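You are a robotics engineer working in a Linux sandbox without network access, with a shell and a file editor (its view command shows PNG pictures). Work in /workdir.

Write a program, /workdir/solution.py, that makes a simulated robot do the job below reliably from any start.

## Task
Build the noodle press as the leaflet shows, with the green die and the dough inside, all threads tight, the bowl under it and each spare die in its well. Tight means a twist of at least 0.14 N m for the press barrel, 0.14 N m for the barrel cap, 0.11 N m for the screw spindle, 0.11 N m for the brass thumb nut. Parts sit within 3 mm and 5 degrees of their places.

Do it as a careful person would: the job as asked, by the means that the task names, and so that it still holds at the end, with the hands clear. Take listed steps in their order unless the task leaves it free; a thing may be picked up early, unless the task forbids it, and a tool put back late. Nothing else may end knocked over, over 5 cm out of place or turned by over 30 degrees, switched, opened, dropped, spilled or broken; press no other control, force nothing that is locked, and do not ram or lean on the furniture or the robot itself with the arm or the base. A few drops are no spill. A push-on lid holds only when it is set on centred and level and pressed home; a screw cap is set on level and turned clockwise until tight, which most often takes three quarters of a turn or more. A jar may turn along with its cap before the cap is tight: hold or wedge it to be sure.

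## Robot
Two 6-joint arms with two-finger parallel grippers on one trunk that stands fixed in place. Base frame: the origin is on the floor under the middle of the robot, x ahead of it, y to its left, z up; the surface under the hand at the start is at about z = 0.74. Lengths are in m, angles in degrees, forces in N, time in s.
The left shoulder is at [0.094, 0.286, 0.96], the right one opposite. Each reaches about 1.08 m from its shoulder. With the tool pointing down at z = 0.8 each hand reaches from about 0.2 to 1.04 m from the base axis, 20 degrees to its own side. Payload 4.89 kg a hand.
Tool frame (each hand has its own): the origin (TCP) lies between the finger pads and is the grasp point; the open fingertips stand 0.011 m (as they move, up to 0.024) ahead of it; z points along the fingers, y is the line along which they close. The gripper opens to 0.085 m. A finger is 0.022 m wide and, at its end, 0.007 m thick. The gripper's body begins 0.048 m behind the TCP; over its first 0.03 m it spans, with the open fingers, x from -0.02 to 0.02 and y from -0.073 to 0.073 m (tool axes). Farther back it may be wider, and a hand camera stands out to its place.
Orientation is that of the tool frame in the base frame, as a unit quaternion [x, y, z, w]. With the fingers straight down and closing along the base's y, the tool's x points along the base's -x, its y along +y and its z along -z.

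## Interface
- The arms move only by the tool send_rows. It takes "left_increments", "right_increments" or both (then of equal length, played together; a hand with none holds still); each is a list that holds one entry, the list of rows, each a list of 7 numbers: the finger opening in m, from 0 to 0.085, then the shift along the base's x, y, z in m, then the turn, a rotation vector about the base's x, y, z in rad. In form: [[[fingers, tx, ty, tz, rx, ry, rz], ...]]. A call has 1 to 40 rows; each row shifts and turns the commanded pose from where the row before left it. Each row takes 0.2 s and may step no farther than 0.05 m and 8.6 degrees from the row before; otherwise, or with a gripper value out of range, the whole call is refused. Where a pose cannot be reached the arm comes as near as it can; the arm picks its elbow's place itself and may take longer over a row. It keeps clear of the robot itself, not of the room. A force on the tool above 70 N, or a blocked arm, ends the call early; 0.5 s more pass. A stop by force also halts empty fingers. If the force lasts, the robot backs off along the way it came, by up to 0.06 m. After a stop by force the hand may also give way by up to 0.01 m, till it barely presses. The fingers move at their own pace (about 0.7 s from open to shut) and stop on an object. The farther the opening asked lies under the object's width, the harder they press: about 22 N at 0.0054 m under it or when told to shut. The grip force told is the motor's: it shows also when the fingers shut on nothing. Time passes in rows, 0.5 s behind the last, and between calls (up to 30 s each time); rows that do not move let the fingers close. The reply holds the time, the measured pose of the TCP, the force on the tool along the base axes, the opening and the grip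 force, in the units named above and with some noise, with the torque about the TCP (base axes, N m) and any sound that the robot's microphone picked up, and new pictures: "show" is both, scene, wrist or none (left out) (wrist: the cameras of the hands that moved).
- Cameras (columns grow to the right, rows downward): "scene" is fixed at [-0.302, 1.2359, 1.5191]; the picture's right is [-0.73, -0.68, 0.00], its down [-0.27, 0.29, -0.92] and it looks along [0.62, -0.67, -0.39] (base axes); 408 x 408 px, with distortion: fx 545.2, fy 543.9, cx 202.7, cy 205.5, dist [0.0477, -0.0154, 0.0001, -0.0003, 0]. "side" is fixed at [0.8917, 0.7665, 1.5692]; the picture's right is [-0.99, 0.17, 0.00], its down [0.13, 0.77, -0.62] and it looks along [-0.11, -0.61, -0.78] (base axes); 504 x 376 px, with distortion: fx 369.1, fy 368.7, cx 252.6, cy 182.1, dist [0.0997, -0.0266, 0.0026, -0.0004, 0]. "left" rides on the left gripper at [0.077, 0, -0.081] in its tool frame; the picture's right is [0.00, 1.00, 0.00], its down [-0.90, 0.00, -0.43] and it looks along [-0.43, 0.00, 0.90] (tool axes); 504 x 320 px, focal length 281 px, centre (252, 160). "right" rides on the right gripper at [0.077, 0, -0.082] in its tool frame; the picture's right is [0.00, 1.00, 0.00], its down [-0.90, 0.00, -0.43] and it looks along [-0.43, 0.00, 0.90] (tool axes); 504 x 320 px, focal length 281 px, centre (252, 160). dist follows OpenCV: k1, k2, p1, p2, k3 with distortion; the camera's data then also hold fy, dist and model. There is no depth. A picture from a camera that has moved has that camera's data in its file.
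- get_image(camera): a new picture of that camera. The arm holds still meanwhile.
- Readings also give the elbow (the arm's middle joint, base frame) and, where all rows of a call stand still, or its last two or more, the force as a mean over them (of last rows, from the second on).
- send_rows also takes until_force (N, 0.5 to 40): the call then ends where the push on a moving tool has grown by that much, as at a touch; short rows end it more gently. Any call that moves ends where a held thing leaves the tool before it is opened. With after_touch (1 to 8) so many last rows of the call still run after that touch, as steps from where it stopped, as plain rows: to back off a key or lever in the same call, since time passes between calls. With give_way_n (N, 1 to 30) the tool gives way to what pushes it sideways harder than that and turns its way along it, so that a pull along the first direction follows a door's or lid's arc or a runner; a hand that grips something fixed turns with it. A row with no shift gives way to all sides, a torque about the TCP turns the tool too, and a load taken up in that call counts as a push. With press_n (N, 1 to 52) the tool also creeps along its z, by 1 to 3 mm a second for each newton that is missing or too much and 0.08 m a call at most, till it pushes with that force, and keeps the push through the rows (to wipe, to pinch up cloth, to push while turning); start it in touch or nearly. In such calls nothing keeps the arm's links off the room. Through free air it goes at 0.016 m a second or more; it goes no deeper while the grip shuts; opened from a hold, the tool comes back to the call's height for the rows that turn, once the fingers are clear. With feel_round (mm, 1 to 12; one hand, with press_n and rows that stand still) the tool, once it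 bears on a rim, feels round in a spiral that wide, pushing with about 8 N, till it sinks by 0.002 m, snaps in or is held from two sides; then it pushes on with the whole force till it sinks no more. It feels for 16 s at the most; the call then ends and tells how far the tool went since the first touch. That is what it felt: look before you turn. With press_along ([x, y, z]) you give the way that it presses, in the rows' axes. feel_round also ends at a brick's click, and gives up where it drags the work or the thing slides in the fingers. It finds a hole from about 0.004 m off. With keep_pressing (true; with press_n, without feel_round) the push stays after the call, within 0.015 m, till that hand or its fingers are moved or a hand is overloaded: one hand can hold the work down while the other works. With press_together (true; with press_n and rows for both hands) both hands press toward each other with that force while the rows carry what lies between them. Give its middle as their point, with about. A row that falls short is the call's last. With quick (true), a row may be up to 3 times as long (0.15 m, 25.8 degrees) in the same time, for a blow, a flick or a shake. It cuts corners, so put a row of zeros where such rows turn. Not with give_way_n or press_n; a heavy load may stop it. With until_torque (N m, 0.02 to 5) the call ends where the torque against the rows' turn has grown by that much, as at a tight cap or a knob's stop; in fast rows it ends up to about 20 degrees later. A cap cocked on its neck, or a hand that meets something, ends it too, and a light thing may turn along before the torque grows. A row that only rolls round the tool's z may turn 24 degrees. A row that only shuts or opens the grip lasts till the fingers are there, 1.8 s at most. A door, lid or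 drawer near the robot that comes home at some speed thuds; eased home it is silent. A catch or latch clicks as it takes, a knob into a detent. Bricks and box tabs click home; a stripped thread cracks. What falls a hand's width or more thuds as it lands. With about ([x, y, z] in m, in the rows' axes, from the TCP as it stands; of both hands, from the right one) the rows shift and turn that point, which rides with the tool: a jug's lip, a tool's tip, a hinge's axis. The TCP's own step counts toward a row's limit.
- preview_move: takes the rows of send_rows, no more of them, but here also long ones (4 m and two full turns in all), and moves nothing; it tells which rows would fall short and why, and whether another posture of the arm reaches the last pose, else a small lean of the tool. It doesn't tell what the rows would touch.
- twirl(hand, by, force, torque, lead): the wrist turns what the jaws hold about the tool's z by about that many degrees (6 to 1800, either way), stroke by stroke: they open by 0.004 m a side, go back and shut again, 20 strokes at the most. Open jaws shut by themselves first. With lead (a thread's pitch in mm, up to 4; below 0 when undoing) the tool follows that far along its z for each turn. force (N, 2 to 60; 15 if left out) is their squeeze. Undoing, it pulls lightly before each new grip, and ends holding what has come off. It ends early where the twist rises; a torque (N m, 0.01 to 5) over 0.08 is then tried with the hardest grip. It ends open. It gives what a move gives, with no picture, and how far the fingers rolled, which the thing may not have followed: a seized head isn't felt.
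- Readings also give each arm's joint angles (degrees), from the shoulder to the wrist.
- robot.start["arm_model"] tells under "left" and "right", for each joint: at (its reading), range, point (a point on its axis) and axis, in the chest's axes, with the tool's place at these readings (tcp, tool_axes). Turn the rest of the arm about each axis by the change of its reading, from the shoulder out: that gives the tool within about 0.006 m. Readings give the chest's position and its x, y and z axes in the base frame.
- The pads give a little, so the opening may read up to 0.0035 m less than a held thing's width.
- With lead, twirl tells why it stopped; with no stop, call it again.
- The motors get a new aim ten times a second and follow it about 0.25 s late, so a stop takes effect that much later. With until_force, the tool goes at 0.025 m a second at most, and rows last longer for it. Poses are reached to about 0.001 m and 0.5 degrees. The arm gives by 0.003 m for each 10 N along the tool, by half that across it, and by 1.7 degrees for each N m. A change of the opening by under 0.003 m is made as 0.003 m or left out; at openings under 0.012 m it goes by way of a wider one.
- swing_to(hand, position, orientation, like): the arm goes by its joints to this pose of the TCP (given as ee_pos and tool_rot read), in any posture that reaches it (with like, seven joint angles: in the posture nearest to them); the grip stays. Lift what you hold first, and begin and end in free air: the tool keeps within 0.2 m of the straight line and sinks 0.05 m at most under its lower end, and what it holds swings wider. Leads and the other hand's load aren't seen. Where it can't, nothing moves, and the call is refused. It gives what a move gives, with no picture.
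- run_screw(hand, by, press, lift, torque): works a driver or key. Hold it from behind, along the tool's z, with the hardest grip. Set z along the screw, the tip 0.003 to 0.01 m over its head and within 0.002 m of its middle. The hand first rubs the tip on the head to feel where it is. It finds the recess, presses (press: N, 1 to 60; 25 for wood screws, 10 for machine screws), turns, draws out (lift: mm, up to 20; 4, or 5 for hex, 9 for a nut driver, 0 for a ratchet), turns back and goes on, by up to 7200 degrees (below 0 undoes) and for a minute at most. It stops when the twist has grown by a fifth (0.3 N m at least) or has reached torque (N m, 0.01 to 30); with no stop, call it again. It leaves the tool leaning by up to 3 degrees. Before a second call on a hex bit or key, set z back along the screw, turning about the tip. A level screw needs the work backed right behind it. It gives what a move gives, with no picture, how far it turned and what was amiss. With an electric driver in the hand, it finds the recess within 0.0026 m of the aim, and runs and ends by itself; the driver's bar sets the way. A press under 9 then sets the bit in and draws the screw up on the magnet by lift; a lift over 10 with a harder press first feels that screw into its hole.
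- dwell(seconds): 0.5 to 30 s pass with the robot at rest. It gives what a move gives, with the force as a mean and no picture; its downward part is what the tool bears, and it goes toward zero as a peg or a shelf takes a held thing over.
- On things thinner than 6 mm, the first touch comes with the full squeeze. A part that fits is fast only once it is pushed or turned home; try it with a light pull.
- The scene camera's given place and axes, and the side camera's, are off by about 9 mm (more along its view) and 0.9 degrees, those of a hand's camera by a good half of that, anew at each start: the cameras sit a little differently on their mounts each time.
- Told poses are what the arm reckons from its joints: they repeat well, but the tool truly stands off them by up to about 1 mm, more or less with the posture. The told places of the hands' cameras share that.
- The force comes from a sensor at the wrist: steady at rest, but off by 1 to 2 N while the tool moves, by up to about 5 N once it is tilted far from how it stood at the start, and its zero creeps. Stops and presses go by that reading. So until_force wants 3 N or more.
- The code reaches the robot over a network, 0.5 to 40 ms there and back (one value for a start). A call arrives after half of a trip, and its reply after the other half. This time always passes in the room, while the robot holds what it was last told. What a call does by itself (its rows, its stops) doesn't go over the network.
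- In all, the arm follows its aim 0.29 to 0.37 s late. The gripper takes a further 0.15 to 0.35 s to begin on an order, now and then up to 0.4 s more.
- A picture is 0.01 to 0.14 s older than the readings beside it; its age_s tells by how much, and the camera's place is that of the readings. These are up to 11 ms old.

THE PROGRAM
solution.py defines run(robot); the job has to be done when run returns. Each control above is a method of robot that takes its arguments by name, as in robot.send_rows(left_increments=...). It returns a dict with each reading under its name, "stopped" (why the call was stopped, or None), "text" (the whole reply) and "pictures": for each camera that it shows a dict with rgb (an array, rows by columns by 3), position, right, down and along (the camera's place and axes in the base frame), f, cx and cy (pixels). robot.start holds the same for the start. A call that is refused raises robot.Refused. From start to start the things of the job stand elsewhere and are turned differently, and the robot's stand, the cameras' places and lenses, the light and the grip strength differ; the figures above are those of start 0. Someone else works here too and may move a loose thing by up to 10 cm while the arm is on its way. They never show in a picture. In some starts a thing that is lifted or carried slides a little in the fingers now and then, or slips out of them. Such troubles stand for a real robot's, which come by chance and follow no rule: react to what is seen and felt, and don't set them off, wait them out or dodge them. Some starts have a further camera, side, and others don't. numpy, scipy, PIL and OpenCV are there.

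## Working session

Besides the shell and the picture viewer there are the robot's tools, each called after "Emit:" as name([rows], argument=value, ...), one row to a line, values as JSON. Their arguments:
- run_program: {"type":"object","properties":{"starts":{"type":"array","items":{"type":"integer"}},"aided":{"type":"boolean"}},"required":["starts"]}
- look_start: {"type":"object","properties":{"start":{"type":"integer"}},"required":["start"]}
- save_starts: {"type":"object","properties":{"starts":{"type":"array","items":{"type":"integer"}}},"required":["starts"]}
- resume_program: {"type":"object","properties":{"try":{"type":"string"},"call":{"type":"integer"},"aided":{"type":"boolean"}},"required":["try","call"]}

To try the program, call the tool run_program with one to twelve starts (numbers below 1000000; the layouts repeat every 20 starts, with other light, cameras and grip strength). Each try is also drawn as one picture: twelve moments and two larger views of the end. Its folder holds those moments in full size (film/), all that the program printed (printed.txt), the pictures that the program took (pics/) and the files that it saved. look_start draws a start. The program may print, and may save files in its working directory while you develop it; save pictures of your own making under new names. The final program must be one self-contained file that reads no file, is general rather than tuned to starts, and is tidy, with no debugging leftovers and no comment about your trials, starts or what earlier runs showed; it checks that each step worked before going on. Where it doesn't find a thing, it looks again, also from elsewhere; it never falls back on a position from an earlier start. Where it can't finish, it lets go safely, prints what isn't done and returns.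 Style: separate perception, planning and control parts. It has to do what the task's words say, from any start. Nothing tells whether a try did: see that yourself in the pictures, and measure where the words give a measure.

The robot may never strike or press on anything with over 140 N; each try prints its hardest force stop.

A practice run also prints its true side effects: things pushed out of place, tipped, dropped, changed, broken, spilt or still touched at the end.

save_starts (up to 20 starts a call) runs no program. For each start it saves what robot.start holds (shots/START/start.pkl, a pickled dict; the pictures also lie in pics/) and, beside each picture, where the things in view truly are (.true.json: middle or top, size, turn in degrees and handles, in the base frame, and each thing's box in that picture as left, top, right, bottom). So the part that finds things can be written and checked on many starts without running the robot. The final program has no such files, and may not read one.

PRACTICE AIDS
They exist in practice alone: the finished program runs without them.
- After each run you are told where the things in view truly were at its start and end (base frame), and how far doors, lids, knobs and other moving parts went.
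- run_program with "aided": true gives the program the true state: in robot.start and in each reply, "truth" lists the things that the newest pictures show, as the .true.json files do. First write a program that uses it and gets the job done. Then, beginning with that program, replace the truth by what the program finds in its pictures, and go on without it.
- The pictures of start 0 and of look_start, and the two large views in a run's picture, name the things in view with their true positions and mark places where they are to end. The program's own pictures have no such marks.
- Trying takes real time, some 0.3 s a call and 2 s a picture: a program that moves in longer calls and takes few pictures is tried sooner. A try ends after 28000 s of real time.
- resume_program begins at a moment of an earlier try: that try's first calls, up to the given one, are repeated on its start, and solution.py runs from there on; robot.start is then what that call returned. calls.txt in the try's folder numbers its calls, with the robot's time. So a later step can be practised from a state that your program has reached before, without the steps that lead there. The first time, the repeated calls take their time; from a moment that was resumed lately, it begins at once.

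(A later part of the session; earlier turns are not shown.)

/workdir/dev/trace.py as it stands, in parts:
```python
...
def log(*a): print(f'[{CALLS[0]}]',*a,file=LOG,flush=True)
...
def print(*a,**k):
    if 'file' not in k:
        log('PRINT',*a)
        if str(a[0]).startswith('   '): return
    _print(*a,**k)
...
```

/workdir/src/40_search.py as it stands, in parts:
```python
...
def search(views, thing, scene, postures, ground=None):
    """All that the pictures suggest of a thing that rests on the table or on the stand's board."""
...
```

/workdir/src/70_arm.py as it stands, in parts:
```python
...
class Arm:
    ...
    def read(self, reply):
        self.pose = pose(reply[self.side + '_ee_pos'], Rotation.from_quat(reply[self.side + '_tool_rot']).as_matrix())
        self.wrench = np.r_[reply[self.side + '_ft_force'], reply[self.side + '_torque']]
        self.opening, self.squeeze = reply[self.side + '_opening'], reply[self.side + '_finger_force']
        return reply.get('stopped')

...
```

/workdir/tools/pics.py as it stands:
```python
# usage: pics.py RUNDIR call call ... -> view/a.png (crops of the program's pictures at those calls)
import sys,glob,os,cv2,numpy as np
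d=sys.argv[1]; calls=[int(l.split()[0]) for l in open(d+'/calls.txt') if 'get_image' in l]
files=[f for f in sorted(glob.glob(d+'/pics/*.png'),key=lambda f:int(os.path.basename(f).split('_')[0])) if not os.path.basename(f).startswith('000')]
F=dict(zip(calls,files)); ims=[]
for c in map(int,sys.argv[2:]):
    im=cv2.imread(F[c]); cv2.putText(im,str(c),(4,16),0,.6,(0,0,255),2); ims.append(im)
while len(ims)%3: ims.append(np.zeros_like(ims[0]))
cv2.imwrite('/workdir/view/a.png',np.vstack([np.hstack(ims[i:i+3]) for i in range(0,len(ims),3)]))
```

```bash
cd /workdir; awk '/>> do wheel/,/nowhere/' runs/047_start215/log.txt | cut -c1-260 | head -50
```

```text
[330] >> do wheel t=902
[331] send_rows right {} 23 [ 610.2 -448.3   86.1] F [0.2 0.3 0.5] open 44.1 0.1 
[331]    miss [ 0.5 -0.7  0.6] 0.1° n1
[332] pic right
[332]    locate wheel sup 0.72 seen 0.96 moved [-0.3 -0.3  0. ] 0.1° err[0.4 0.1 0. ] tilt 0/0
[332] >> take wheel  t=905
[333] send_rows right {} 6 [ 609.1 -447.2   55.3] F [-0.2  0.5  0.6] open 44.1 0.0 
[333]    miss [-0.3  0.7 -0.2] 0.5° n1
[334] send_rows right {'until_force': 5.0} 10 [ 609.9 -447.6   25.4] F [0.3 0.3 0.5] open 44.1 0.0 
[335] send_rows right {} 5 [ 609.9 -447.6   25.5] F [-0.3  0.8  1.9] open 32.8 40.0 
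[336] pic right
[337] send_rows right {'until_force': 7.0} 7 [ 609.5 -447.6   45.2] F [ 0.3  0.5 -1.1] open 32.8 39.5 
[337] >> hover_over  t=911
[338] send_rows right {} 32 [782.7 -79.3 324. ] F [0.1 0.2 0.5] open 0.0 30.6 stopped in row 28 (right hand): the held thing left the tool; the commanded pose is now the measured one
[338] PRINT Trouble: the wheel left the fingers
[338] >> recover  t=917
[339] send_rows right {} 5 [782.7 -79.3 324.1] F [-0.1  0.4  0.8] open 43.7 0.2  heard: thud
[339] >> do wheel t=918
[339] >> find wheel t=918
[340] send_rows right {} 28 [ 642.1 -458.2  253.7] F [0.2 0.3 1.3] open 43.7 0.1 
[340]    miss [-0.2 -0.3 -0. ] 0.3° n1
[341] pic right
[341]    search wheel score 0.00 
[341]    search wheel score 0.00 
[342] send_rows right {} 22 [ 792.5 -112.9  254. ] F [1.6 1.1 0.8] open 43.7 0.1 
[342]    miss [ 0.3 -0.1  0.3] 0.5° n1
[343] pic right
[343]    search wheel score 0.00 
[343]    search wheel score 0.09 [ 816.  -110.4  760.2] err[-300.   569.6  760.2] tilt 0/0
[344] send_rows right {} 40 [ 601.4 -414.1  253.4] F [-1.1 -0.6  0. ] open 43.7 0.1 
[344]    miss [-0.3  0.3 -0.3] 0.4° n1
[345] pic right
[345]    search wheel score 0.00 
[345]    search wheel score 0.09 [ 816.  -110.4  760.2] err[-300.   569.6  760.2] tilt 0/0
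[346] send_rows right {} 25 [748.9 -80.  254. ] F [ 0.7  0.5 -0.8] open 43.7 0.1 
[346]    miss [ 0.3 -0.   0.3] 0.1° n1
[347] pic right
[347]    search wheel score 0.00 
[347]    search wheel score 0.07 [ 824.2 -108.8  760.2] err[-291.8  571.2  760.2] tilt 0/0
[348] send_rows right {} 36 [423.1 -69.3 311.6] F [0.2 0.3 1.3] open 43.7 0.0 
[348]    miss [-0.3  0.7 -0.2] 0.3° n1
[349] pic right
[350] send_rows right {} 11 [ 423.4 -390.3  311.9] F [-0.3  0.7  0.8] open 43.7 0.0 
[350]    miss [-0.  -0.3  0.1] 0.2° n1
[351] pic right
[352] send_rows right {} 9 [ 683.1 -390.2  312. ] F [-0.4  0.   0.8] open 43.7 0.0 
[352]    miss [-0.3 -0.2  0.2] 0.4° n1
[353] pic right
[354] send_rows right {} 12 [684.1 -80.1 311.9] F [-0.2  0.2  1.3] open 43.7 0.0 
[354]    miss [ 0.7 -0.1  0.1] 0.3° n1
```

```bash
cd /workdir; ls runs/047_start226; cat runs/047_start226/calls.txt | sed -n 200,212p | cut -c1-300
```

```text
calls.txt
film
film.png
log.txt
pics
printed.txt
rec.pkl
solution.py
200 541.6 s send_rows
201 541.6 s get_image
202 543.4 s send_rows
203 544.5 s send_rows
204 547.2 s send_rows
205 549.3 s send_rows
206 551.1 s send_rows
207 552.9 s send_rows
208 553.8 s send_rows
209 554.6 s send_rows
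210 555.5 s send_rows
211 556.4 s send_rows
212 557.3 s send_rows
```

```bash
cd /workdir; cat > /tmp/d1.py <<'EOF'
import glob,re
for f in sorted(glob.glob('runs/*/log.txt')):
    L=open(f).read().split('\n')
    for i,l in enumerate(L):
        if '>> take dough' in l or ('>> grasp dough' in l):
            out=[];j=i+1;started=False; ones=[]
            while j<len(L) and not re.search(r'\] pic |PRINT|>> ',L[j]):
                m=re.search(r'send_rows \w+ (\{.*?\}) (\d+) .* open ([\d.]+) ([\d.]+)(.*)',L[j])
                if m:
                    if started:
                        if m[2]=='1': ones.append(float(m[4]))
                        else:
                            if ones: out.append('<%.2f>'%(sum(ones)/len(ones))); ones=[]
                            out.append(m[3]+('!' if 'left the tool' in m[5] else ''))
                    if 'until_force' in m[1]: started=True
                j+=1
            if ones: out.append('<%.2f>'%(sum(ones)/len(ones)))
            print(f.split('/')[1],' '.join(out))
EOF
python3 /tmp/d1.py | tail -75
```

```text
030_start159 34.7 31.9
030_start161 34.8 31.9
031_start150 35.0 40.3! 32.3
031_start151 35.2 31.5
031_start152 34.7 31.6
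031_start153 35.2 31.8
031_start157 35.1 31.5
031_start157 35.7 32.4
031_start157 35.7 32.1
031_start158 35.2 32.0
031_start159 34.7 31.9
031_start160 35.5 32.0
031_start161 34.8 31.9
031_start162 34.8 32.5
031_start162 35.2 31.6! 32.0
031_start163 34.8 30.9
031_start164 35.7 31.9
032_start170 34.8 32.4
032_start171 35.1 32.0
032_start172 35.1 32.1
032_start173 35.2 41.6! 32.0
032_start174 35.4 32.0! 32.0
032_start175 34.8 31.5! 32.1
035_start176 36.7 33.9 <1.06>
035_start177 36.3 32.3 <1.38>
035_start177 37.3 33.3 <0.70>
035_start178 36.3 34.0 <0.88>
035_start179 36.9 33.9 <0.68>
035_start180 36.7 34.3 <0.80>
035_start181 37.3 33.6 <0.70>
035_start182 36.7 33.6 <0.74>
035_start182 37.2 33.6 <0.72>
035_start183 36.7 33.5 <1.00>
035_start184 36.3 33.7 <0.60>
035_start185 36.7 32.3 <1.54>
035_start185 36.7 33.2 <0.90>
035_start186 36.7 33.3! 33.3 <0.06> 36.5 33.3 <0.08> 36.5 33.3 <0.04> 36.5 32.8 <0.50>
035_start187 36.8 33.2 <0.80>
035_start187 37.2 33.2 <0.80>
036_start188 37.3 33.1 <0.80>
036_start188 36.4 33.7 <0.52>
036_start189 36.7 33.1 <0.74>
036_start189 37.1 33.5 <0.72>
036_start189 36.3 33.5 <0.86>
036_start190 36.7 33.6 <0.86>
036_start191 36.5 33.6 <0.92>
036_start192 36.9 33.3 <0.70>
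036_start193 36.7 33.7 <0.96>
036_start193 36.4 33.7 <0.62>
036_start193 36.4 33.3! 33.7 <0.66>
038_start208 36.9 33.3 <0.72>
046_start212 37.2 33.1 <0.40> 36.5 33.4 <0.30> 36.5 32.7 <0.88>
046_start213 36.4 34.0 <0.72>
046_start214 37.1 33.6 <0.44>
046_start214 36.4 33.6 <0.54>
046_start216 36.7 33.7 <0.66>
046_start217 36.7 33.5! 33.5 <0.46>
046_start217 36.5 33.5 <0.60>
047_start215 37.1 33.5 <0.76>
047_start218 36.7 33.3 <0.80>
047_start219 36.5 35.5! 33.6 <0.78>
047_start219 37.1 33.6 <0.68>
047_start219 36.5 33.6 <0.62>
047_start220 36.9 34.1 <0.88>
047_start221 36.9 32.1 <1.12>
047_start222 36.5 33.4 <1.04>
047_start222 36.5 33.8 <0.88>
047_start223 36.7 33.1 <0.90>
047_start224 36.4 33.7 <0.74>
047_start225 36.4 33.6 <0.62>
047_start225 36.4 33.6 <0.74>
047_start226 36.7 33.6! 33.6 <0.08> 36.4 33.6 <0.06> 36.4 32.5 <0.08> 36.4 32.5 <0.04> 35.6 31.6 <0.76>
047_start227 37.0 33.7! 33.7 <0.02> 36.3 33.7 <0.00> 36.3 32.7 <0.44>
047_start227 36.3 33.7 <0.20> 36.3 33.7 <0.06> 36.3 32.7 <0.56>
047_start229 36.5 33.5 <0.38> 36.7 39.3! 33.5 <0.50>
```

```bash
cd /workdir; cat > dev/dough.py <<'EOF'
import numpy as np, pickle
def run(robot):
    t=next(t for t in robot.start['truth'] if t['name']=='rice dough'); c=np.array(t['centre'])
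    side='left'; out=open('out.txt','w')
    def rows(R,**k): return robot.send_rows(**{side+'_increments':[R]},**k)
    p=np.array(robot.start[side+'_ee_pos'])
    def go(goal,o):
        nonlocal p
        d=np.array(goal)-p; n=int(np.linalg.norm(d)/.03)+1
        r=rows([[o,*(d/n),0,0,0]]*n+[[o,0,0,0,0,0,0]]*2); p=np.array(goal); return r
    go([c[0],c[1],.90],.046); r=go([c[0],c[1],.7896],.046)
    def jaws(o,n=5):
        r=rows([[o/1e3,0,0,0,0,0,0]]*n); return r
    def force(o,n=4):
        rs=[jaws(o,1) for _ in range(n)]
        return np.mean([r[side+'_finger_force'] for r in rs]),np.mean([r[side+'_opening'] for r in rs])*1e3
    ask=33.3; S=[]
    for i in range(40):
        jaws(ask+3.3); r=jaws(ask); f,o=force(ask)
        S.append(f"{o:.1f}{'!' if r['stopped'] else ''}:{f:.2f}")
    print(' '.join(S),file=out)
EOF
cp dev/dough.py solution.py
```

```text
(no output)
```

Emit:
run_program(starts=[226,219,224], aided=true)

```text
start 226: the program ran to its end; ended at 291 s after 242 calls; force stops 0; side effects: np dough is still touched; picture: runs/048_start226/film.png
truly, at the start (base frame, m): noodle press stand middle [0.723, -0.017, 0.79], turned -89.0 degrees; enamel bowl middle [0.609, 0.193, 0.762], turned -89.0 degrees; green noodle die middle [0.891, 0.001, 0.746], turned -117.0 degrees; white noodle die middle [0.838, -0.221, 0.746], turned -112.0 degrees; orange noodle die middle [0.71, -0.218, 0.746], turned 143.0 degrees; blue noodle die middle [0.551, 0.047, 0.746], turned -30.0 degrees; rice dough middle [0.466, 0.095, 0.761], turned -69.0 degrees; brass piston middle [0.589, 0.317, 0.754], turned -157.0 degrees; red hand wheel middle [0.49, -0.392, 0.746], turned 63.0 degrees; press barrel middle [0.871, 0.172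, 0.767], turned -94.0 degrees; barrel cap middle [0.422, 0.194, 0.754], turned -168.0 degrees; screw spindle middle [0.468, -0.151, 0.752], turned -67.0 degrees; brass thumb nut middle [0.572, -0.129, 0.749], turned 37.0 degrees; spindle holder middle [0.585, -0.24, 0.755], turned -90.0 degrees; green saucer middle [0.72, 0.3, 0.743], turned -90.0 degrees; leaflet middle [0.991, -0.279, 0.873], turned -92.0 degrees
truly, at the end (base frame, m): noodle press stand middle [0.723, -0.017, 0.79], turned -89.0 degrees; enamel bowl middle [0.609, 0.193, 0.762], turned -89.0 degrees; green noodle die middle [0.891, 0.001, 0.746], turned -117.0 degrees; white noodle die middle [0.838, -0.221, 0.746], turned -112.0 degrees; orange noodle die middle [0.71, -0.218, 0.746], turned 143.0 degrees; blue noodle die middle [0.551, 0.047, 0.746], turned -30.0 degrees; rice dough middle [0.465, 0.095, 0.761], turned -73.0 degrees; brass piston middle [0.589, 0.317, 0.754], turned -157.0 degrees; red hand wheel middle [0.49, -0.392, 0.746], turned 63.0 degrees; press barrel middle [0.871, 0.172, 0.767], turned -94.0 degrees; barrel cap middle [0.422, 0.194, 0.754], turned -168.0 degrees; screw spindle middle [0.468, -0.151, 0.752], turned -67.0 degrees; brass thumb nut middle [0.572, -0.129, 0.749], turned 37.0 degrees; spindle holder middle [0.585, -0.24, 0.755], turned -90.0 degrees; green saucer middle [0.72, 0.3, 0.743], turned -90.0 degrees; leaflet middle [0.991, -0.279, 0.873], turned -92.0 degrees

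start 219: the program ran to its end; ended at 271 s after 242 calls; force stops 0; side effects: np dough is still touched; picture: runs/048_start219/film.png
truly, at the start (base frame, m): noodle press stand middle [0.742, -0.017, 0.79], turned -93.0 degrees; enamel bowl middle [0.506, -0.035, 0.762], turned 164.0 degrees; green noodle die middle [0.582, -0.158, 0.746], turned 164.0 degrees; white noodle die middle [0.738, -0.216, 0.746], turned -141.0 degrees; orange noodle die middle [0.826, -0.237, 0.746], turned 121.0 degrees; blue noodle die middle [0.509, -0.155, 0.746], turned -178.0 degrees; rice dough middle [0.852, 0.278, 0.761], turned 122.0 degrees; brass piston middle [0.495, 0.283, 0.754], turned 11.0 degrees; red hand wheel middle [0.569, -0.368, 0.746], turned 180.0 degrees; press barrel middle [0.58, 0.426, 0.767], turned 149.0 degrees; barrel cap middle [0.581, 0.112, 0.754], turned 161.0 degrees; screw spindle middle [0.475, -0.249, 0.752], turned -167.0 degrees; brass thumb nut middle [0.745, -0.349, 0.749], turned -79.0 degrees; spindle holder middle [0.585, -0.24, 0.755], turned -90.0 degrees; green saucer middle [0.72, 0.3, 0.743], turned -90.0 degrees
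truly, at the end (base frame, m): noodle press stand middle [0.742, -0.017, 0.79], turned -93.0 degrees; enamel bowl middle [0.506, -0.035, 0.762], turned 164.0 degrees; green noodle die middle [0.582, -0.158, 0.746], turned 164.0 degrees; white noodle die middle [0.738, -0.216, 0.746], turned -141.0 degrees; orange noodle die middle [0.826, -0.237, 0.746], turned 121.0 degrees; blue noodle die middle [0.509, -0.155, 0.746], turned -178.0 degrees; rice dough middle [0.852, 0.278, 0.761], turned 124.0 degrees; brass piston middle [0.495, 0.283, 0.754], turned 11.0 degrees; red hand wheel middle [0.569, -0.368, 0.746], turned 180.0 degrees; press barrel middle [0.58, 0.426, 0.767], turned 149.0 degrees; barrel cap middle [0.581, 0.112, 0.754], turned 161.0 degrees; screw spindle middle [0.475, -0.249, 0.752], turned -167.0 degrees; brass thumb nut middle [0.745, -0.349, 0.749], turned -79.0 degrees; green saucer middle [0.72, 0.3, 0.743], turned -90.0 degrees; spindle holder middle [0.585, -0.24, 0.755], turned -90.0 degrees

start 224: the program ran to its end; ended at 283 s after 242 calls; force stops 0; side effects: np dough is still touched; picture: runs/048_start224/film.png
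truly, at the start (base frame, m): noodle press stand middle [0.717, -0.123, 0.79], turned 179.0 degrees; enamel bowl middle [0.485, 0.18, 0.762], turned 75.0 degrees; green noodle die middle [0.828, -0.39, 0.746], turned -63.0 degrees; white noodle die middle [0.716, -0.425, 0.746], turned 127.0 degrees; orange noodle die middle [0.63, -0.456, 0.746], turned -177.0 degrees; blue noodle die middle [0.522, -0.066, 0.746], turned -37.0 degrees; rice dough middle [0.49, 0.297, 0.761], turned -136.0 degrees; brass piston middle [0.708, 0.328, 0.754], turned -120.0 degrees; red hand wheel middle [0.438, -0.236, 0.746], turned -14.0 degrees; press barrel middle [0.785, 0.094, 0.767], turned -104.0 degrees; barrel cap middle [0.567, 0.047, 0.754], turned 57.0 degrees; screw spindle middle [0.766, -0.3, 0.752], turned -78.0 degrees; brass thumb nut middle [0.662, -0.319, 0.749], turned -30.0 degrees; spindle holder middle [0.585, -0.29, 0.755], turned -90.0 degrees; green saucer middle [0.72, 0.25, 0.743], turned -90.0 degrees; leaflet middle [0.989, -0.321, 0.873], turned -91.0 degrees
truly, at the end (base frame, m): noodle press stand middle [0.717, -0.123, 0.79], turned 179.0 degrees; enamel bowl middle [0.485, 0.18, 0.762], turned 75.0 degrees; green noodle die middle [0.828, -0.39, 0.746], turned -63.0 degrees; white noodle die middle [0.716, -0.425, 0.746], turned 127.0 degrees; orange noodle die middle [0.63, -0.456, 0.746], turned -177.0 degrees; blue noodle die middle [0.522, -0.066, 0.746], turned -37.0 degrees; rice dough middle [0.49, 0.297, 0.761], turned -135.0 degrees; brass piston middle [0.708, 0.328, 0.754], turned -120.0 degrees; red hand wheel middle [0.438, -0.236, 0.746], turned -14.0 degrees; press barrel middle [0.785, 0.094, 0.767], turned -104.0 degrees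; barrel cap middle [0.567, 0.047, 0.754], turned 57.0 degrees; screw spindle middle [0.766, -0.3, 0.752], turned -78.0 degrees; brass thumb nut middle [0.662, -0.319, 0.749], turned -30.0 degrees; green saucer middle [0.72, 0.25, 0.743], turned -90.0 degrees; spindle holder middle [0.585, -0.29, 0.755], turned -90.0 degrees; leaflet middle [0.989, -0.321, 0.873], turned -91.0 degrees
```

```bash
cd /workdir; tail -n 5 runs/048*/out.txt
```

```text
==> runs/048_start219/out.txt <==
33.6:0.57 33.6:0.68 33.9:0.38 32.0:1.62 32.0:1.73 33.9:0.40 32.0:1.55 32.0:1.22 32.0:1.75 31.7:1.57 33.6:0.68 33.9:0.50 33.9:0.60 33.3:0.92 33.6:0.60 33.6:0.60 33.6:0.45 31.7:1.70 33.9:0.40 32.0:1.52 33.9:0.55 33.3:0.77 33.6:0.85 33.6:0.65 33.9:0.88 32.0:1.45 33.9:0.85 33.3:0.72 33.6:0.90 33.6:0.57 33.9:0.75 32.0:1.68 33.9:0.40 33.3:0.73 33.5:0.70 33.6:0.82 33.9:1.12 33.9:0.68 33.3:0.97 33.6:0.85

==> runs/048_start224/out.txt <==
33.7:0.62 33.5!:0.62 33.7:0.45 34.0:0.85 34.0:0.57 33.3:0.57 33.7:0.23 33.7:0.40 34.0:0.47 33.3:0.53 33.7:0.52 33.7:0.75 34.0:0.33 34.0:0.30 33.3:0.62 33.7:0.53 33.9:0.30 34.0:0.65 33.3:0.90 33.7:0.35 33.7:0.30 34.0:0.42 33.3:0.65 33.7:0.38 33.7:0.42 34.0:0.55 34.0:0.32 33.3:0.42 33.7:0.57 33.7:0.42 34.0:0.18 33.3:0.62 33.7:0.30 33.7:0.48 34.0:0.23 34.0:0.52 33.3:0.23 33.7:0.80 33.7:0.40 34.0:0.65

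==> runs/048_start226/out.txt <==
33.6:0.43 31.9:1.45 31.9:1.42 31.9:1.55 33.3:0.93 33.6:0.88 33.6:0.80 31.9:1.60 33.3:0.70 33.3:0.45 33.6:0.50 31.9:1.50 31.9:1.40 31.9:1.68 31.9:1.53 31.9:1.48 31.9:1.42 31.9:1.70 31.9:1.50 31.9:1.55 31.9:1.58 31.9:1.53 33.9:0.45 33.3:0.62 33.3:0.80 33.6:0.65 31.9:1.55 31.9:1.52 31.9:1.67 31.8:1.32 33.9:0.80 33.3:1.00 33.6:0.60 33.6:0.57 31.6:1.70 31.9:1.38 33.9:0.73 33.3:0.85 33.6:0.88 33.6:0.55
```

```bash
cd /workdir; cat > dev/dough.py <<'EOF'
import numpy as np, pickle, time, random
def run(robot):
    side='left'; out=open('out.txt','w')
    def rows(R,**k): return robot.send_rows(**{side+'_increments':[R]},**k)
    def jaws(o,n=5,d=0): return rows([[o/1e3,0,d/1e3,0,0,0,0]]+[[o/1e3,0,0,0,0,0,0]]*(n-1))
    def force(o,n=3):
        rs=[jaws(o,1) for _ in range(n)]
        return np.mean([r[side+'_finger_force'] for r in rs]),np.mean([r[side+'_opening'] for r in rs])*1e3
    ask=33.3; y=0; low=0
    for i in range(200):
        jaws(45.5); ny=random.choice([-1,0,1]); jaws(45.5,3,ny-y); y=ny; time.sleep(random.random()*.1)
        a=jaws(ask+3.3); r=jaws(ask); f,o=force(ask)
        print(f"{a[side+'_opening']*1e3:.1f}{'!' if a['stopped'] else ''}>{o:.1f}{'!' if r['stopped'] else ''}:{f:.2f}",end=' ',file=out,flush=True)
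        low=low+1 if f<.2 else 0
        if low>=4: break
    jaws(46)
EOF
cp dev/dough.py solution.py
```

```text
(no output)
```

Emit:
resume_program(try="048_start226", call=2, aided=true)

```text
start 226: the program ran to its end; ended at 56 s after 36 calls; force stops 0; side effects: none; picture: runs/049_start226/film.png
truly, at the start (base frame, m): noodle press stand middle [0.723, -0.017, 0.79], turned -89.0 degrees; enamel bowl middle [0.609, 0.193, 0.762], turned -89.0 degrees; green noodle die middle [0.891, 0.001, 0.746], turned -117.0 degrees; white noodle die middle [0.838, -0.221, 0.746], turned -112.0 degrees; orange noodle die middle [0.71, -0.218, 0.746], turned 143.0 degrees; blue noodle die middle [0.551, 0.047, 0.746], turned -30.0 degrees; rice dough middle [0.466, 0.095, 0.761], turned -69.0 degrees; brass piston middle [0.589, 0.317, 0.754], turned -157.0 degrees; red hand wheel middle [0.49, -0.392, 0.746], turned 63.0 degrees; press barrel middle [0.871, 0.172, 0.767], turned -94.0 degrees; barrel cap middle [0.422, 0.194, 0.754], turned -168.0 degrees; screw spindle middle [0.468, -0.151, 0.752], turned -67.0 degrees; brass thumb nut middle [0.572, -0.129, 0.749], turned 37.0 degrees; spindle holder middle [0.585, -0.24, 0.755], turned -90.0 degrees; green saucer middle [0.72, 0.3, 0.743], turned -90.0 degrees; leaflet middle [0.991, -0.279, 0.873], turned -92.0 degrees
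truly, at the end (base frame, m): noodle press stand middle [0.723, -0.017, 0.79], turned -89.0 degrees; enamel bowl middle [0.609, 0.193, 0.762], turned -89.0 degrees; green noodle die middle [0.891, 0.001, 0.746], turned -117.0 degrees; white noodle die middle [0.838, -0.221, 0.746], turned -112.0 degrees; orange noodle die middle [0.71, -0.218, 0.746], turned 143.0 degrees; blue noodle die middle [0.551, 0.047, 0.746], turned -30.0 degrees; rice dough middle [0.466, 0.095, 0.761], turned -70.0 degrees; brass piston middle [0.589, 0.317, 0.754], turned -157.0 degrees; red hand wheel middle [0.49, -0.392, 0.746], turned 63.0 degrees; press barrel middle [0.871, 0.172, 0.767], turned -94.0 degrees; barrel cap middle [0.422, 0.194, 0.754], turned -168.0 degrees; screw spindle middle [0.468, -0.151, 0.752], turned -67.0 degrees; brass thumb nut middle [0.572, -0.129, 0.749], turned 37.0 degrees; spindle holder middle [0.585, -0.24, 0.755], turned -90.0 degrees; green saucer middle [0.72, 0.3, 0.743], turned -90.0 degrees; leaflet middle [0.991, -0.279, 0.873], turned -92.0 degrees
```

```bash
cd /workdir; tail -n 5 runs/049*/out.txt; python3 tools/pics.py runs/047_start226 201 241 246 254
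```

```text
36.4>33.6:0.37 36.4>34.4!:0.00 36.4>33.6:0.07 36.4>33.6:0.03 36.4>33.6:0.03 
```

View /workdir/view/a.png

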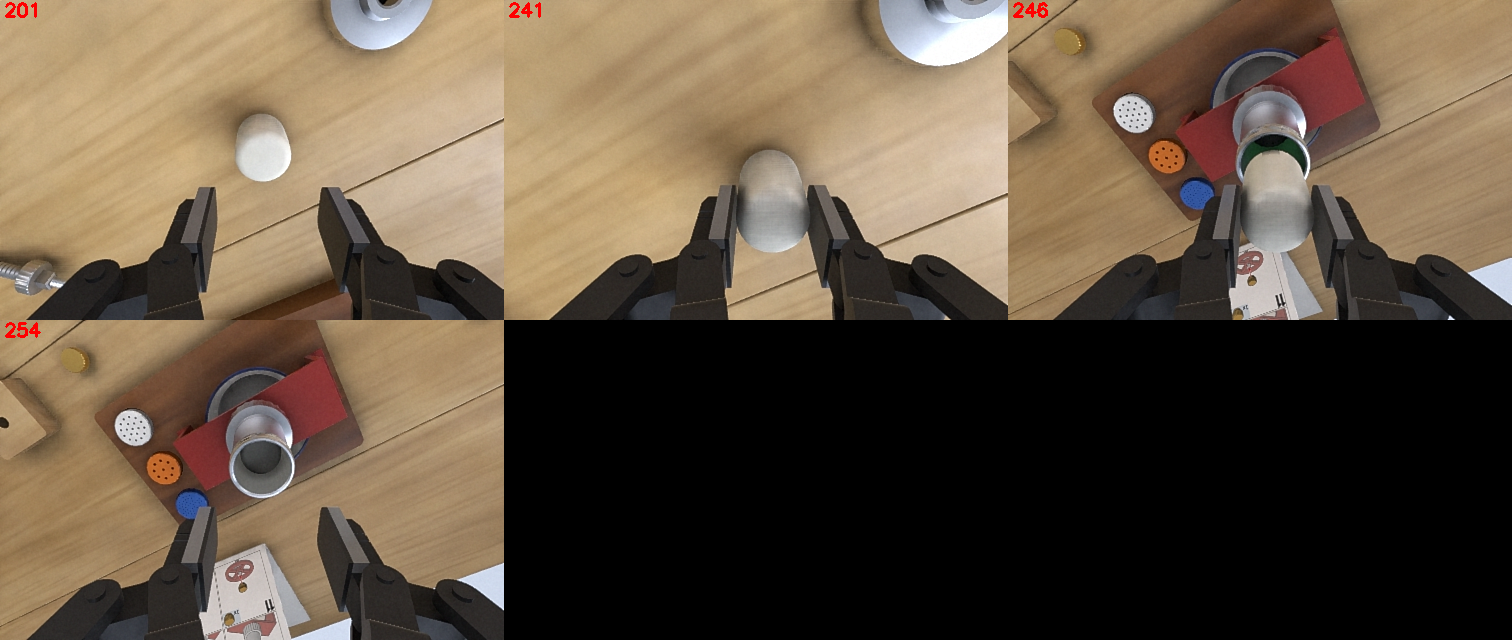

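```bash
cd /workdir; cat > dev/dough.py <<'EOF'
import numpy as np, pickle, time, random
def run(robot):
    side='left'; out=open('out.txt','w'); T=[0]
    def rows(R,**k):
        r=robot.send_rows(**{side+'_increments':[R]},**k); r['dt']=r['clock']-T[0]; T[0]=r['clock']; return r
    def jaws(o,n=5,d=0): return rows([[o/1e3,0,d/1e3,0,0,0,0]]+[[o/1e3,0,0,0,0,0,0]]*(n-1))
    def show(r): return f"{r[side+'_opening']*1e3:.1f}{'!' if r['stopped'] else ''}/{r[side+'_finger_force']:.1f}({r['dt']:.1f})"
    # free-air behaviour of small steps, read as early as possible
    rows([[.046,0,0,.03,0,0,0]]*2+[[.046,0,0,0,0,0,0]]*2)
    for seq in ([45.5,36.6,33.3],[33.3,36.6,33.3],[45.5,40,36.6,33.3],[45.5,35.2,32.0],[45.5,38,33.3],[45.5,37.3,33.3]):
        print(seq,file=out)
        for i in range(14):
            time.sleep(random.random()*.1)
            for o in seq[:-1]: a=jaws(o)
            print('  ',show(a),*[show(jaws(seq[-1],1)) for _ in range(3)],file=out,flush=True)
EOF
cp dev/dough.py solution.py
```

```text
(no output)
```

Emit:
resume_program(try="048_start226", call=2, aided=true)

```text
start 226: the program ran to its end; ended at 651 s after 435 calls; force stops 0; side effects: none; picture: runs/050_start226/film.png
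truly, at the start (base frame, m): noodle press stand middle [0.723, -0.017, 0.79], turned -89.0 degrees; enamel bowl middle [0.609, 0.193, 0.762], turned -89.0 degrees; green noodle die middle [0.891, 0.001, 0.746], turned -117.0 degrees; white noodle die middle [0.838, -0.221, 0.746], turned -112.0 degrees; orange noodle die middle [0.71, -0.218, 0.746], turned 143.0 degrees; blue noodle die middle [0.551, 0.047, 0.746], turned -30.0 degrees; rice dough middle [0.466, 0.095, 0.761], turned -69.0 degrees; brass piston middle [0.589, 0.317, 0.754], turned -157.0 degrees; red hand wheel middle [0.49, -0.392, 0.746], turned 63.0 degrees; press barrel middle [0.871, 0.172, 0.767], turned -94.0 degrees; barrel cap middle [0.422, 0.194, 0.754], turned -168.0 degrees; screw spindle middle [0.468, -0.151, 0.752], turned -67.0 degrees; brass thumb nut middle [0.572, -0.129, 0.749], turned 37.0 degrees; spindle holder middle [0.585, -0.24, 0.755], turned -90.0 degrees; green saucer middle [0.72, 0.3, 0.743], turned -90.0 degrees; leaflet middle [0.991, -0.279, 0.873], turned -92.0 degrees
truly, at the end (base frame, m): noodle press stand middle [0.723, -0.017, 0.79], turned -89.0 degrees; enamel bowl middle [0.609, 0.193, 0.762], turned -89.0 degrees; green noodle die middle [0.891, 0.001, 0.746], turned -117.0 degrees; white noodle die middle [0.838, -0.221, 0.746], turned -112.0 degrees; orange noodle die middle [0.71, -0.218, 0.746], turned 143.0 degrees; blue noodle die middle [0.551, 0.047, 0.746], turned -30.0 degrees; rice dough middle [0.466, 0.095, 0.761], turned -69.0 degrees; brass piston middle [0.589, 0.317, 0.754], turned -157.0 degrees; red hand wheel middle [0.49, -0.392, 0.746], turned 63.0 degrees; press barrel middle [0.871, 0.172, 0.767], turned -94.0 degrees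; barrel cap middle [0.422, 0.194, 0.754], turned -168.0 degrees; screw spindle middle [0.468, -0.151, 0.752], turned -67.0 degrees; brass thumb nut middle [0.572, -0.129, 0.749], turned 37.0 degrees; spindle holder middle [0.585, -0.24, 0.755], turned -90.0 degrees; green saucer middle [0.72, 0.3, 0.743], turned -90.0 degrees; leaflet middle [0.991, -0.279, 0.873], turned -92.0 degrees
```

```bash
cd /workdir; sed 's#/[0-9.]*(#(#g' runs/050*/out.txt | awk '/^\[/{print;next}{printf "%s %s %s | ", $1,$2,$4; if(++n%7==0)print ""}'
```

```text
[45.5, 36.6, 33.3]
36.4(2.0) 33.3(1.6) 33.3(0.9) | 36.4(2.1) 33.3(1.6) 33.3(0.9) | 36.4(2.1) 33.3(1.6) 33.3(0.9) | 36.4(1.9) 33.3(1.6) 33.3(0.9) | 36.4(2.1) 33.3(1.6) 33.3(0.9) | 36.4(2.1) 33.3(1.6) 33.3(0.8) | 36.4(2.1) 33.3(1.6) 33.3(0.9) | 
36.4(2.1) 33.3(1.6) 33.3(0.9) | 37.2(2.1) 33.3(1.5) 33.3(0.9) | 37.2(2.3) 33.3(1.6) 33.3(0.9) | 37.2(2.1) 33.3(1.6) 33.3(0.8) | 37.2(2.1) 33.3(1.5) 33.3(0.9) | 37.2(2.1) 33.3(1.6) 33.3(0.9) | 37.2(2.0) 33.3(1.6) 33.3(0.9) | 
[33.3, 36.6, 33.3]
37.2(1.7) 33.3(1.6) 33.3(0.8) | 37.2(1.7) 33.3(1.6) 33.3(0.9) | 37.2(1.7) 33.3(1.6) 33.3(0.9) | 37.2(1.7) 33.3(1.6) 33.3(1.0) | 37.2(1.7) 33.3(1.6) 33.3(0.9) | 37.2(1.7) 33.3(1.6) 33.3(0.9) | 37.2(1.6) 33.3(1.6) 33.3(0.9) | 
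37.2(1.7) 33.3(1.6) 33.3(0.9) | 37.2(1.7) 33.3(1.5) 33.3(0.9) | 37.2(1.7) 33.3(1.6) 33.3(0.9) | 37.2(1.7) 33.3(1.6) 33.3(0.9) | 37.2(1.6) 33.3(1.6) 33.3(0.9) | 37.2(1.7) 33.3(1.6) 33.3(0.9) | 37.2(1.7) 33.3(1.6) 33.3(0.9) | 
[45.5, 40, 36.6, 33.3]
37.2(1.7) 33.3(1.6) 33.3(0.9) | 37.2(1.7) 33.3(1.6) 33.3(0.9) | 37.2(1.7) 33.3(1.6) 33.3(0.9) | 37.2(1.7) 33.3(1.6) 33.3(0.9) | 37.2(1.7) 33.3(1.6) 33.3(0.9) | 36.7(1.7) 32.8(1.6) 32.8(0.9) | 36.7(1.7) 32.8(1.6) 32.8(0.9) | 
36.7(1.7) 32.8(1.6) 32.8(0.9) | 36.7(1.7) 32.8(1.6) 32.8(0.9) | 36.7(1.7) 33.9(1.6) 33.9(0.9) | 36.7(1.7) 33.9(1.6) 33.9(0.8) | 36.7(1.7) 33.9(1.6) 33.9(0.9) | 36.7(1.7) 33.9(1.6) 33.9(0.9) | 36.7(1.7) 33.6(1.6) 33.6(0.9) | 
[45.5, 35.2, 32.0]
34.7(2.1) 31.6(1.6) 31.6(0.8) | 34.7(2.1) 31.6(1.6) 31.6(0.9) | 35.6(2.1) 31.6(1.5) 31.6(0.9) | 35.6(2.1) 31.6(1.6) 31.6(0.9) | 35.6(1.9) 31.6(1.6) 31.6(0.9) | 35.6(2.1) 31.6(1.6) 31.6(0.9) | 35.6(2.1) 31.6(1.6) 31.6(0.9) | 
35.6(2.1) 31.6(1.6) 31.6(0.9) | 35.6(1.9) 31.6(1.6) 31.6(1.0) | 35.6(2.1) 31.6(1.6) 31.6(0.9) | 35.6(2.1) 31.6(1.6) 31.6(0.9) | 35.6(2.1) 31.6(1.6) 31.6(0.9) | 35.6(2.3) 31.6(1.6) 31.6(0.9) | 35.6(2.1) 31.6(1.6) 31.6(0.9) | 
[45.5, 38, 33.3]
38.4(2.1) 33.6(1.3) 33.6(0.8) | 38.4(1.9) 33.6(1.1) 33.6(0.9) | 38.4(2.1) 33.6(1.2) 33.6(0.9) | 38.4(2.1) 33.6(1.3) 33.6(0.9) | 38.4(2.1) 33.6(1.3) 33.6(0.9) | 38.4(2.1) 33.6(1.3) 33.6(0.9) | 38.4(2.1) 33.6(1.1) 33.6(0.9) | 
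38.4(2.1) 33.6(1.1) 33.6(1.0) | 38.4(2.5) 33.6(1.3) 33.6(0.9) | 38.4(2.1) 33.6(1.1) 33.6(0.9) | 38.4(2.1) 33.6(1.7) 33.6(0.9) | 38.4(2.1) 33.6(1.3) 33.6(0.9) | 38.4(1.9) 33.6(1.1) 33.6(0.9) | 38.4(2.1) 33.3(1.1) 33.3(0.9) | 
[45.5, 37.3, 33.3]
37.2(2.1) 33.3(1.6) 33.3(0.9) | 37.2(2.1) 33.3(1.6) 33.3(0.9) | 37.2(1.9) 33.3(1.5) 33.3(0.9) | 37.2(2.1) 33.3(1.6) 33.3(0.9) | 37.2(2.1) 33.3(1.6) 33.3(0.9) | 37.2(1.9) 33.3(1.6) 33.3(0.9) | 37.2(1.9) 33.3(1.6) 33.3(0.9) | 
37.2(2.0) 33.3(1.6) 33.3(0.9) | 37.2(2.1) 33.3(1.6) 33.3(0.9) | 37.2(2.1) 33.3(1.6) 33.3(0.9) | 37.2(2.1) 33.3(1.6) 33.3(0.9) | 37.2(2.1) 33.3(1.5) 33.3(0.9) | 37.2(1.9) 33.3(1.5) 33.3(0.8) | 37.2(2.1) 33.3(1.6) 33.3(0.9) | 
```

```bash
cd /workdir; cat > dev/dough.py <<'EOF'
import numpy as np, pickle, time, random
STY={'A':(2.1,-1.2),'D':(0.7,-2.5),'F':(3.5,-1.2),'G':(2.8,-2.0),'H':(-1.2,)}
def run(robot):
    side='left'; out=open('out.txt','w'); T=[0]
    def rows(R,**k):
        r=robot.send_rows(**{side+'_increments':[R]},**k); r['dt']=r['clock']-T[0]; T[0]=r['clock']; return r
    def jaws(o,n=5,d=0): return rows([[o/1e3,0,d/1e3,0,0,0,0]]+[[o/1e3,0,0,0,0,0,0]]*(n-1))
    def show(r): return f"{r[side+'_opening']*1e3:.1f}{'!' if r['stopped'] else ''}({r['dt']:.1f})"
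    def force(o,n=3):
        rs=[jaws(o,1) for _ in range(n)]
        return np.mean([r[side+'_finger_force'] for r in rs]),rs[-1][side+'_opening']*1e3
    w=34.5; y=0; rnd=random.Random(time.time())
    for i in range(160):
        s=rnd.choice(list(STY)); jaws(w+11,3); ny=rnd.choice([-1,0,1]); jaws(w+11,2,ny-y); d=ny-y; y=ny
        R=[jaws(w+e) for e in STY[s]]; ask=w+STY[s][-1]
        if R[-1]['stopped']: jaws(ask)
        f,o=force(ask); est=o+f/.6
        line=f"{i} {s} d{d} {' '.join(map(show,R))} o{o:.1f} f{f:.2f} est-w {est-w:.1f}"
        if f<.25 or est-w<-.7:
            for k in range(6):
                f,o=force(ask,6)
                if f>.3: break
                ask-=1; jaws(ask+3.3); jaws(ask); jaws(ask,2)
            est=o+f/.6
            if est<w-.5: line+=f' DENT {w-est:.1f} -> {est:.1f}'; w=est
        print(line,file=out,flush=True)
        if w<26: break
    jaws(46)
EOF
cp dev/dough.py solution.py
```

```text
(no output)
```

Emit:
resume_program(try="048_start226", call=2, aided=true)

```text
start 226: the program ran to its end; ended at 1300 s after 999 calls; force stops 0; side effects: np dough broken; picture: runs/051_start226/film.png
truly, at the start (base frame, m): noodle press stand middle [0.723, -0.017, 0.79], turned -89.0 degrees; enamel bowl middle [0.609, 0.193, 0.762], turned -89.0 degrees; green noodle die middle [0.891, 0.001, 0.746], turned -117.0 degrees; white noodle die middle [0.838, -0.221, 0.746], turned -112.0 degrees; orange noodle die middle [0.71, -0.218, 0.746], turned 143.0 degrees; blue noodle die middle [0.551, 0.047, 0.746], turned -30.0 degrees; rice dough middle [0.466, 0.095, 0.761], turned -69.0 degrees; brass piston middle [0.589, 0.317, 0.754], turned -157.0 degrees; red hand wheel middle [0.49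, -0.392, 0.746], turned 63.0 degrees; press barrel middle [0.871, 0.172, 0.767], turned -94.0 degrees; barrel cap middle [0.422, 0.194, 0.754], turned -168.0 degrees; screw spindle middle [0.468, -0.151, 0.752], turned -67.0 degrees; brass thumb nut middle [0.572, -0.129, 0.749], turned 37.0 degrees; spindle holder middle [0.585, -0.24, 0.755], turned -90.0 degrees; green saucer middle [0.72, 0.3, 0.743], turned -90.0 degrees; leaflet middle [0.991, -0.279, 0.873], turned -92.0 degrees
truly, at the end (base frame, m): noodle press stand middle [0.723, -0.017, 0.79], turned -89.0 degrees; enamel bowl middle [0.609, 0.193, 0.762], turned -89.0 degrees; green noodle die middle [0.891, 0.001, 0.746], turned -117.0 degrees; white noodle die middle [0.838, -0.221, 0.746], turned -112.0 degrees; orange noodle die middle [0.71, -0.218, 0.746], turned 143.0 degrees; blue noodle die middle [0.551, 0.047, 0.746], turned -30.0 degrees; rice dough middle [0.469, 0.094, 0.761], turned -77.0 degrees; brass piston middle [0.589, 0.317, 0.754], turned -157.0 degrees; red hand wheel middle [0.49, -0.392, 0.746], turned 63.0 degrees; press barrel middle [0.871, 0.172, 0.767], turned -94.0 degrees; barrel cap middle [0.422, 0.194, 0.754], turned -168.0 degrees; screw spindle middle [0.468, -0.151, 0.752], turned -67.0 degrees; brass thumb nut middle [0.572, -0.129, 0.749], turned 37.0 degrees; spindle holder middle [0.585, -0.24, 0.755], turned -90.0 degrees; green saucer middle [0.72, 0.3, 0.743], turned -90.0 degrees; leaflet middle [0.991, -0.279, 0.873], turned -92.0 degrees
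```

```bash
cd /workdir; f=$(ls runs/051*/out.txt); wc -l $f; cut -d' ' -f2 $f | sort | uniq -c | tr '\n' ' '; echo; grep '!\|DENT' $f; head -20 $f
```

```text
129 runs/051_start226/out.txt
     21 A      21 D      29 F      30 G      28 H 
21 D d0 35.6(1.8) 30.8(1.8) o30.8 f1.70 est-w -0.9 DENT 0.7 -> 33.8
44 G d2 36.4(2.1) 31.1!(1.8) o31.1 f0.10 est-w -2.6 DENT 2.9 -> 30.9
55 G d-1 33.6(2.1) 29.7!(1.7) o29.7 f0.03 est-w -1.2 DENT 1.3 -> 29.7
60 A d1 31.6(2.1) 28.3(1.7) o28.3 f0.20 est-w -1.0 DENT 0.6 -> 29.0
116 D d0 30.0(2.1) 26.3(1.7) o26.3 f1.17 est-w -0.8 DENT 0.9 -> 28.1
122 G d2 31.1(1.8) 25.5!(1.9) o26.0 f0.07 est-w -2.0 DENT 1.5 -> 26.6
128 G d-2 29.1(2.1) 24.4(2.3) o24.4 f0.90 est-w -0.7 DENT 1.4 -> 25.3
0 A d-1 36.4(2.1) 33.6(1.7) o33.6 f0.47 est-w -0.1
1 H d2 33.6(2.1) o33.6 f0.37 est-w -0.3
2 A d0 36.7(2.1) 31.9(1.7) o31.9 f1.60 est-w 0.1
3 D d-1 35.6(2.1) 32.5(1.7) o32.5 f1.33 est-w 0.2
4 F d0 38.1(2.1) 33.3(2.1) o33.3 f0.63 est-w -0.1
5 G d0 37.2(2.1) 32.8(1.9) o32.8 f1.13 est-w 0.2
6 F d-1 38.4(2.1) 33.6(2.0) o33.6 f0.33 est-w -0.3
7 H d2 33.9(2.1) o33.9 f0.50 est-w 0.2
8 A d-2 36.7(2.1) 33.9(1.7) o33.9 f1.10 est-w 1.2
9 H d0 33.3(2.1) o33.3 f0.93 est-w 0.4
10 G d2 37.2(2.1) 32.8(2.1) o32.5 f0.97 est-w -0.4
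11 D d-1 35.6(2.1) 31.6(1.7) o31.6 f1.67 est-w -0.1
12 F d0 38.4(1.9) 33.6(1.9) o33.6 f0.70 est-w 0.3
13 H d-1 33.9(1.9) o33.9 f0.77 est-w 0.7
14 G d2 37.5(2.1) 31.1(2.2) o31.1 f1.87 est-w -0.3
15 G d-1 37.2(2.1) 32.5(2.1) o32.5 f1.13 est-w -0.1
16 A d-1 36.4(2.1) 33.6(1.7) o33.6 f0.83 est-w 0.5
17 H d2 33.9(2.1) o33.9 f0.90 est-w 0.9
18 A d0 36.7(2.1) 33.9(1.7) o33.9 f0.63 est-w 0.5
19 A d0 37.2(2.0) 33.3(1.7) o33.3 f1.07 est-w 0.6
```

```bash
cd /workdir; cat > /tmp/d2.py <<'EOF'
import re,sys,collections
STY={'A':-1.2,'D':-2.5,'F':-1.2,'G':-2.0,'H':-1.2}
w=34.5; D=collections.defaultdict(list)
for l in open(sys.argv[1]):
    s=l.split()[1]; o=float(re.search(r' o([\d.]+)',l)[1]); f=float(re.search(r' f([\d.]+)',l)[1]); dt=re.findall(r'\(([\d.]+)\)',l)[-1]
    D[s].append((round(o-w-STY[s],1),f,dt))
    m=re.search(r'-> ([\d.]+)',l)
    if m: w=float(m[1])
for s in sorted(D): print(s,' '.join(f'{a}/{f:.1f}/{dt}' for a,f,dt in sorted(D[s])))
EOF
python3 /tmp/d2.py runs/051*/out.txt
```

```text
A -1.5/1.3/1.7 -1.5/1.6/1.7 -1.5/1.8/1.7 -1.4/1.6/1.7 -1.4/2.3/1.7 -0.2/0.2/1.7 -0.1/0.8/1.7 -0.1/1.0/1.7 -0.0/1.1/1.7 0.2/0.8/1.7 0.2/0.9/1.7 0.2/1.1/1.6 0.2/1.1/1.7 0.2/1.1/1.7 0.3/0.5/1.7 0.3/0.5/1.6 0.3/0.8/1.7 0.5/0.8/1.7 0.5/0.9/1.7 0.6/0.6/1.7 0.6/1.1/1.7
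D -1.2/1.7/1.8 -1.0/1.8/1.7 -1.0/2.0/1.7 -1.0/2.3/1.6 -0.9/2.1/1.7 -0.9/2.2/1.7 -0.8/2.5/1.7 -0.5/2.1/1.7 -0.5/2.1/1.7 -0.5/2.1/1.7 -0.4/1.7/1.7 -0.4/2.4/1.7 -0.4/2.7/2.1 -0.2/1.2/1.7 -0.2/1.4/1.7 -0.2/1.5/1.7 0.3/1.0/1.7 0.3/1.7/1.7 0.4/1.0/1.7 0.4/1.2/1.7 0.5/1.3/1.7
F -0.0/0.6/2.1 -0.0/0.9/1.9 0.2/0.5/2.1 0.2/0.7/1.9 0.2/0.7/1.9 0.2/0.8/1.9 0.2/0.8/2.1 0.2/0.8/2.1 0.2/0.9/2.1 0.2/0.9/2.1 0.2/0.9/2.1 0.2/1.2/2.0 0.3/0.0/2.2 0.3/0.3/2.0 0.3/0.7/1.9 0.3/1.3/1.9 0.5/0.6/2.1 0.5/0.7/1.9 0.5/0.7/2.1 0.5/0.9/2.1 0.5/0.9/2.1 0.5/1.1/2.1 0.5/1.1/1.9 0.5/1.2/2.1 0.6/0.0/2.1 0.7/1.0/2.5 0.8/0.8/1.9 0.8/0.9/2.0 0.8/0.9/2.1
G -1.5/1.8/2.1 -1.5/2.0/1.9 -1.5/2.0/2.3 -1.5/2.2/2.3 -1.5/2.3/1.9 -1.5/2.4/2.3 -1.4/1.9/2.2 -1.0/1.7/2.3 -1.0/2.4/2.3 -0.9/2.0/2.3 -0.7/0.1/1.8 -0.7/1.9/1.9 -0.2/0.9/2.3 -0.1/0.1/1.9 -0.1/1.2/2.1 0.0/1.0/2.1 0.0/1.1/2.1 0.0/1.2/2.1 0.1/0.9/1.8 0.2/0.8/2.0 0.2/1.0/2.0 0.2/1.0/1.9 0.2/1.1/1.9 0.2/1.2/2.1 0.2/1.3/2.1 0.2/1.4/1.9 0.3/0.5/2.1 0.3/1.1/1.9 0.6/0.8/2.1 0.8/0.0/1.7
H -1.5/1.7/2.3 -0.2/0.4/2.1 -0.2/1.0/2.1 -0.1/0.7/2.1 -0.1/1.1/2.0 -0.0/0.9/2.1 0.2/0.4/2.1 0.2/0.9/1.9 0.2/0.9/2.1 0.2/0.9/2.0 0.2/0.9/2.1 0.2/1.0/2.3 0.3/0.4/2.1 0.3/0.7/2.1 0.5/0.5/2.1 0.5/0.5/2.1 0.5/0.6/2.1 0.5/0.6/2.1 0.5/0.8/2.1 0.5/0.9/2.1 0.6/0.5/2.1 0.6/0.8/1.9 0.6/0.9/2.1 0.7/0.7/2.1 0.7/0.8/2.1 0.8/0.8/2.1 1.0/1.0/2.1 1.1/0.8/2.1
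```

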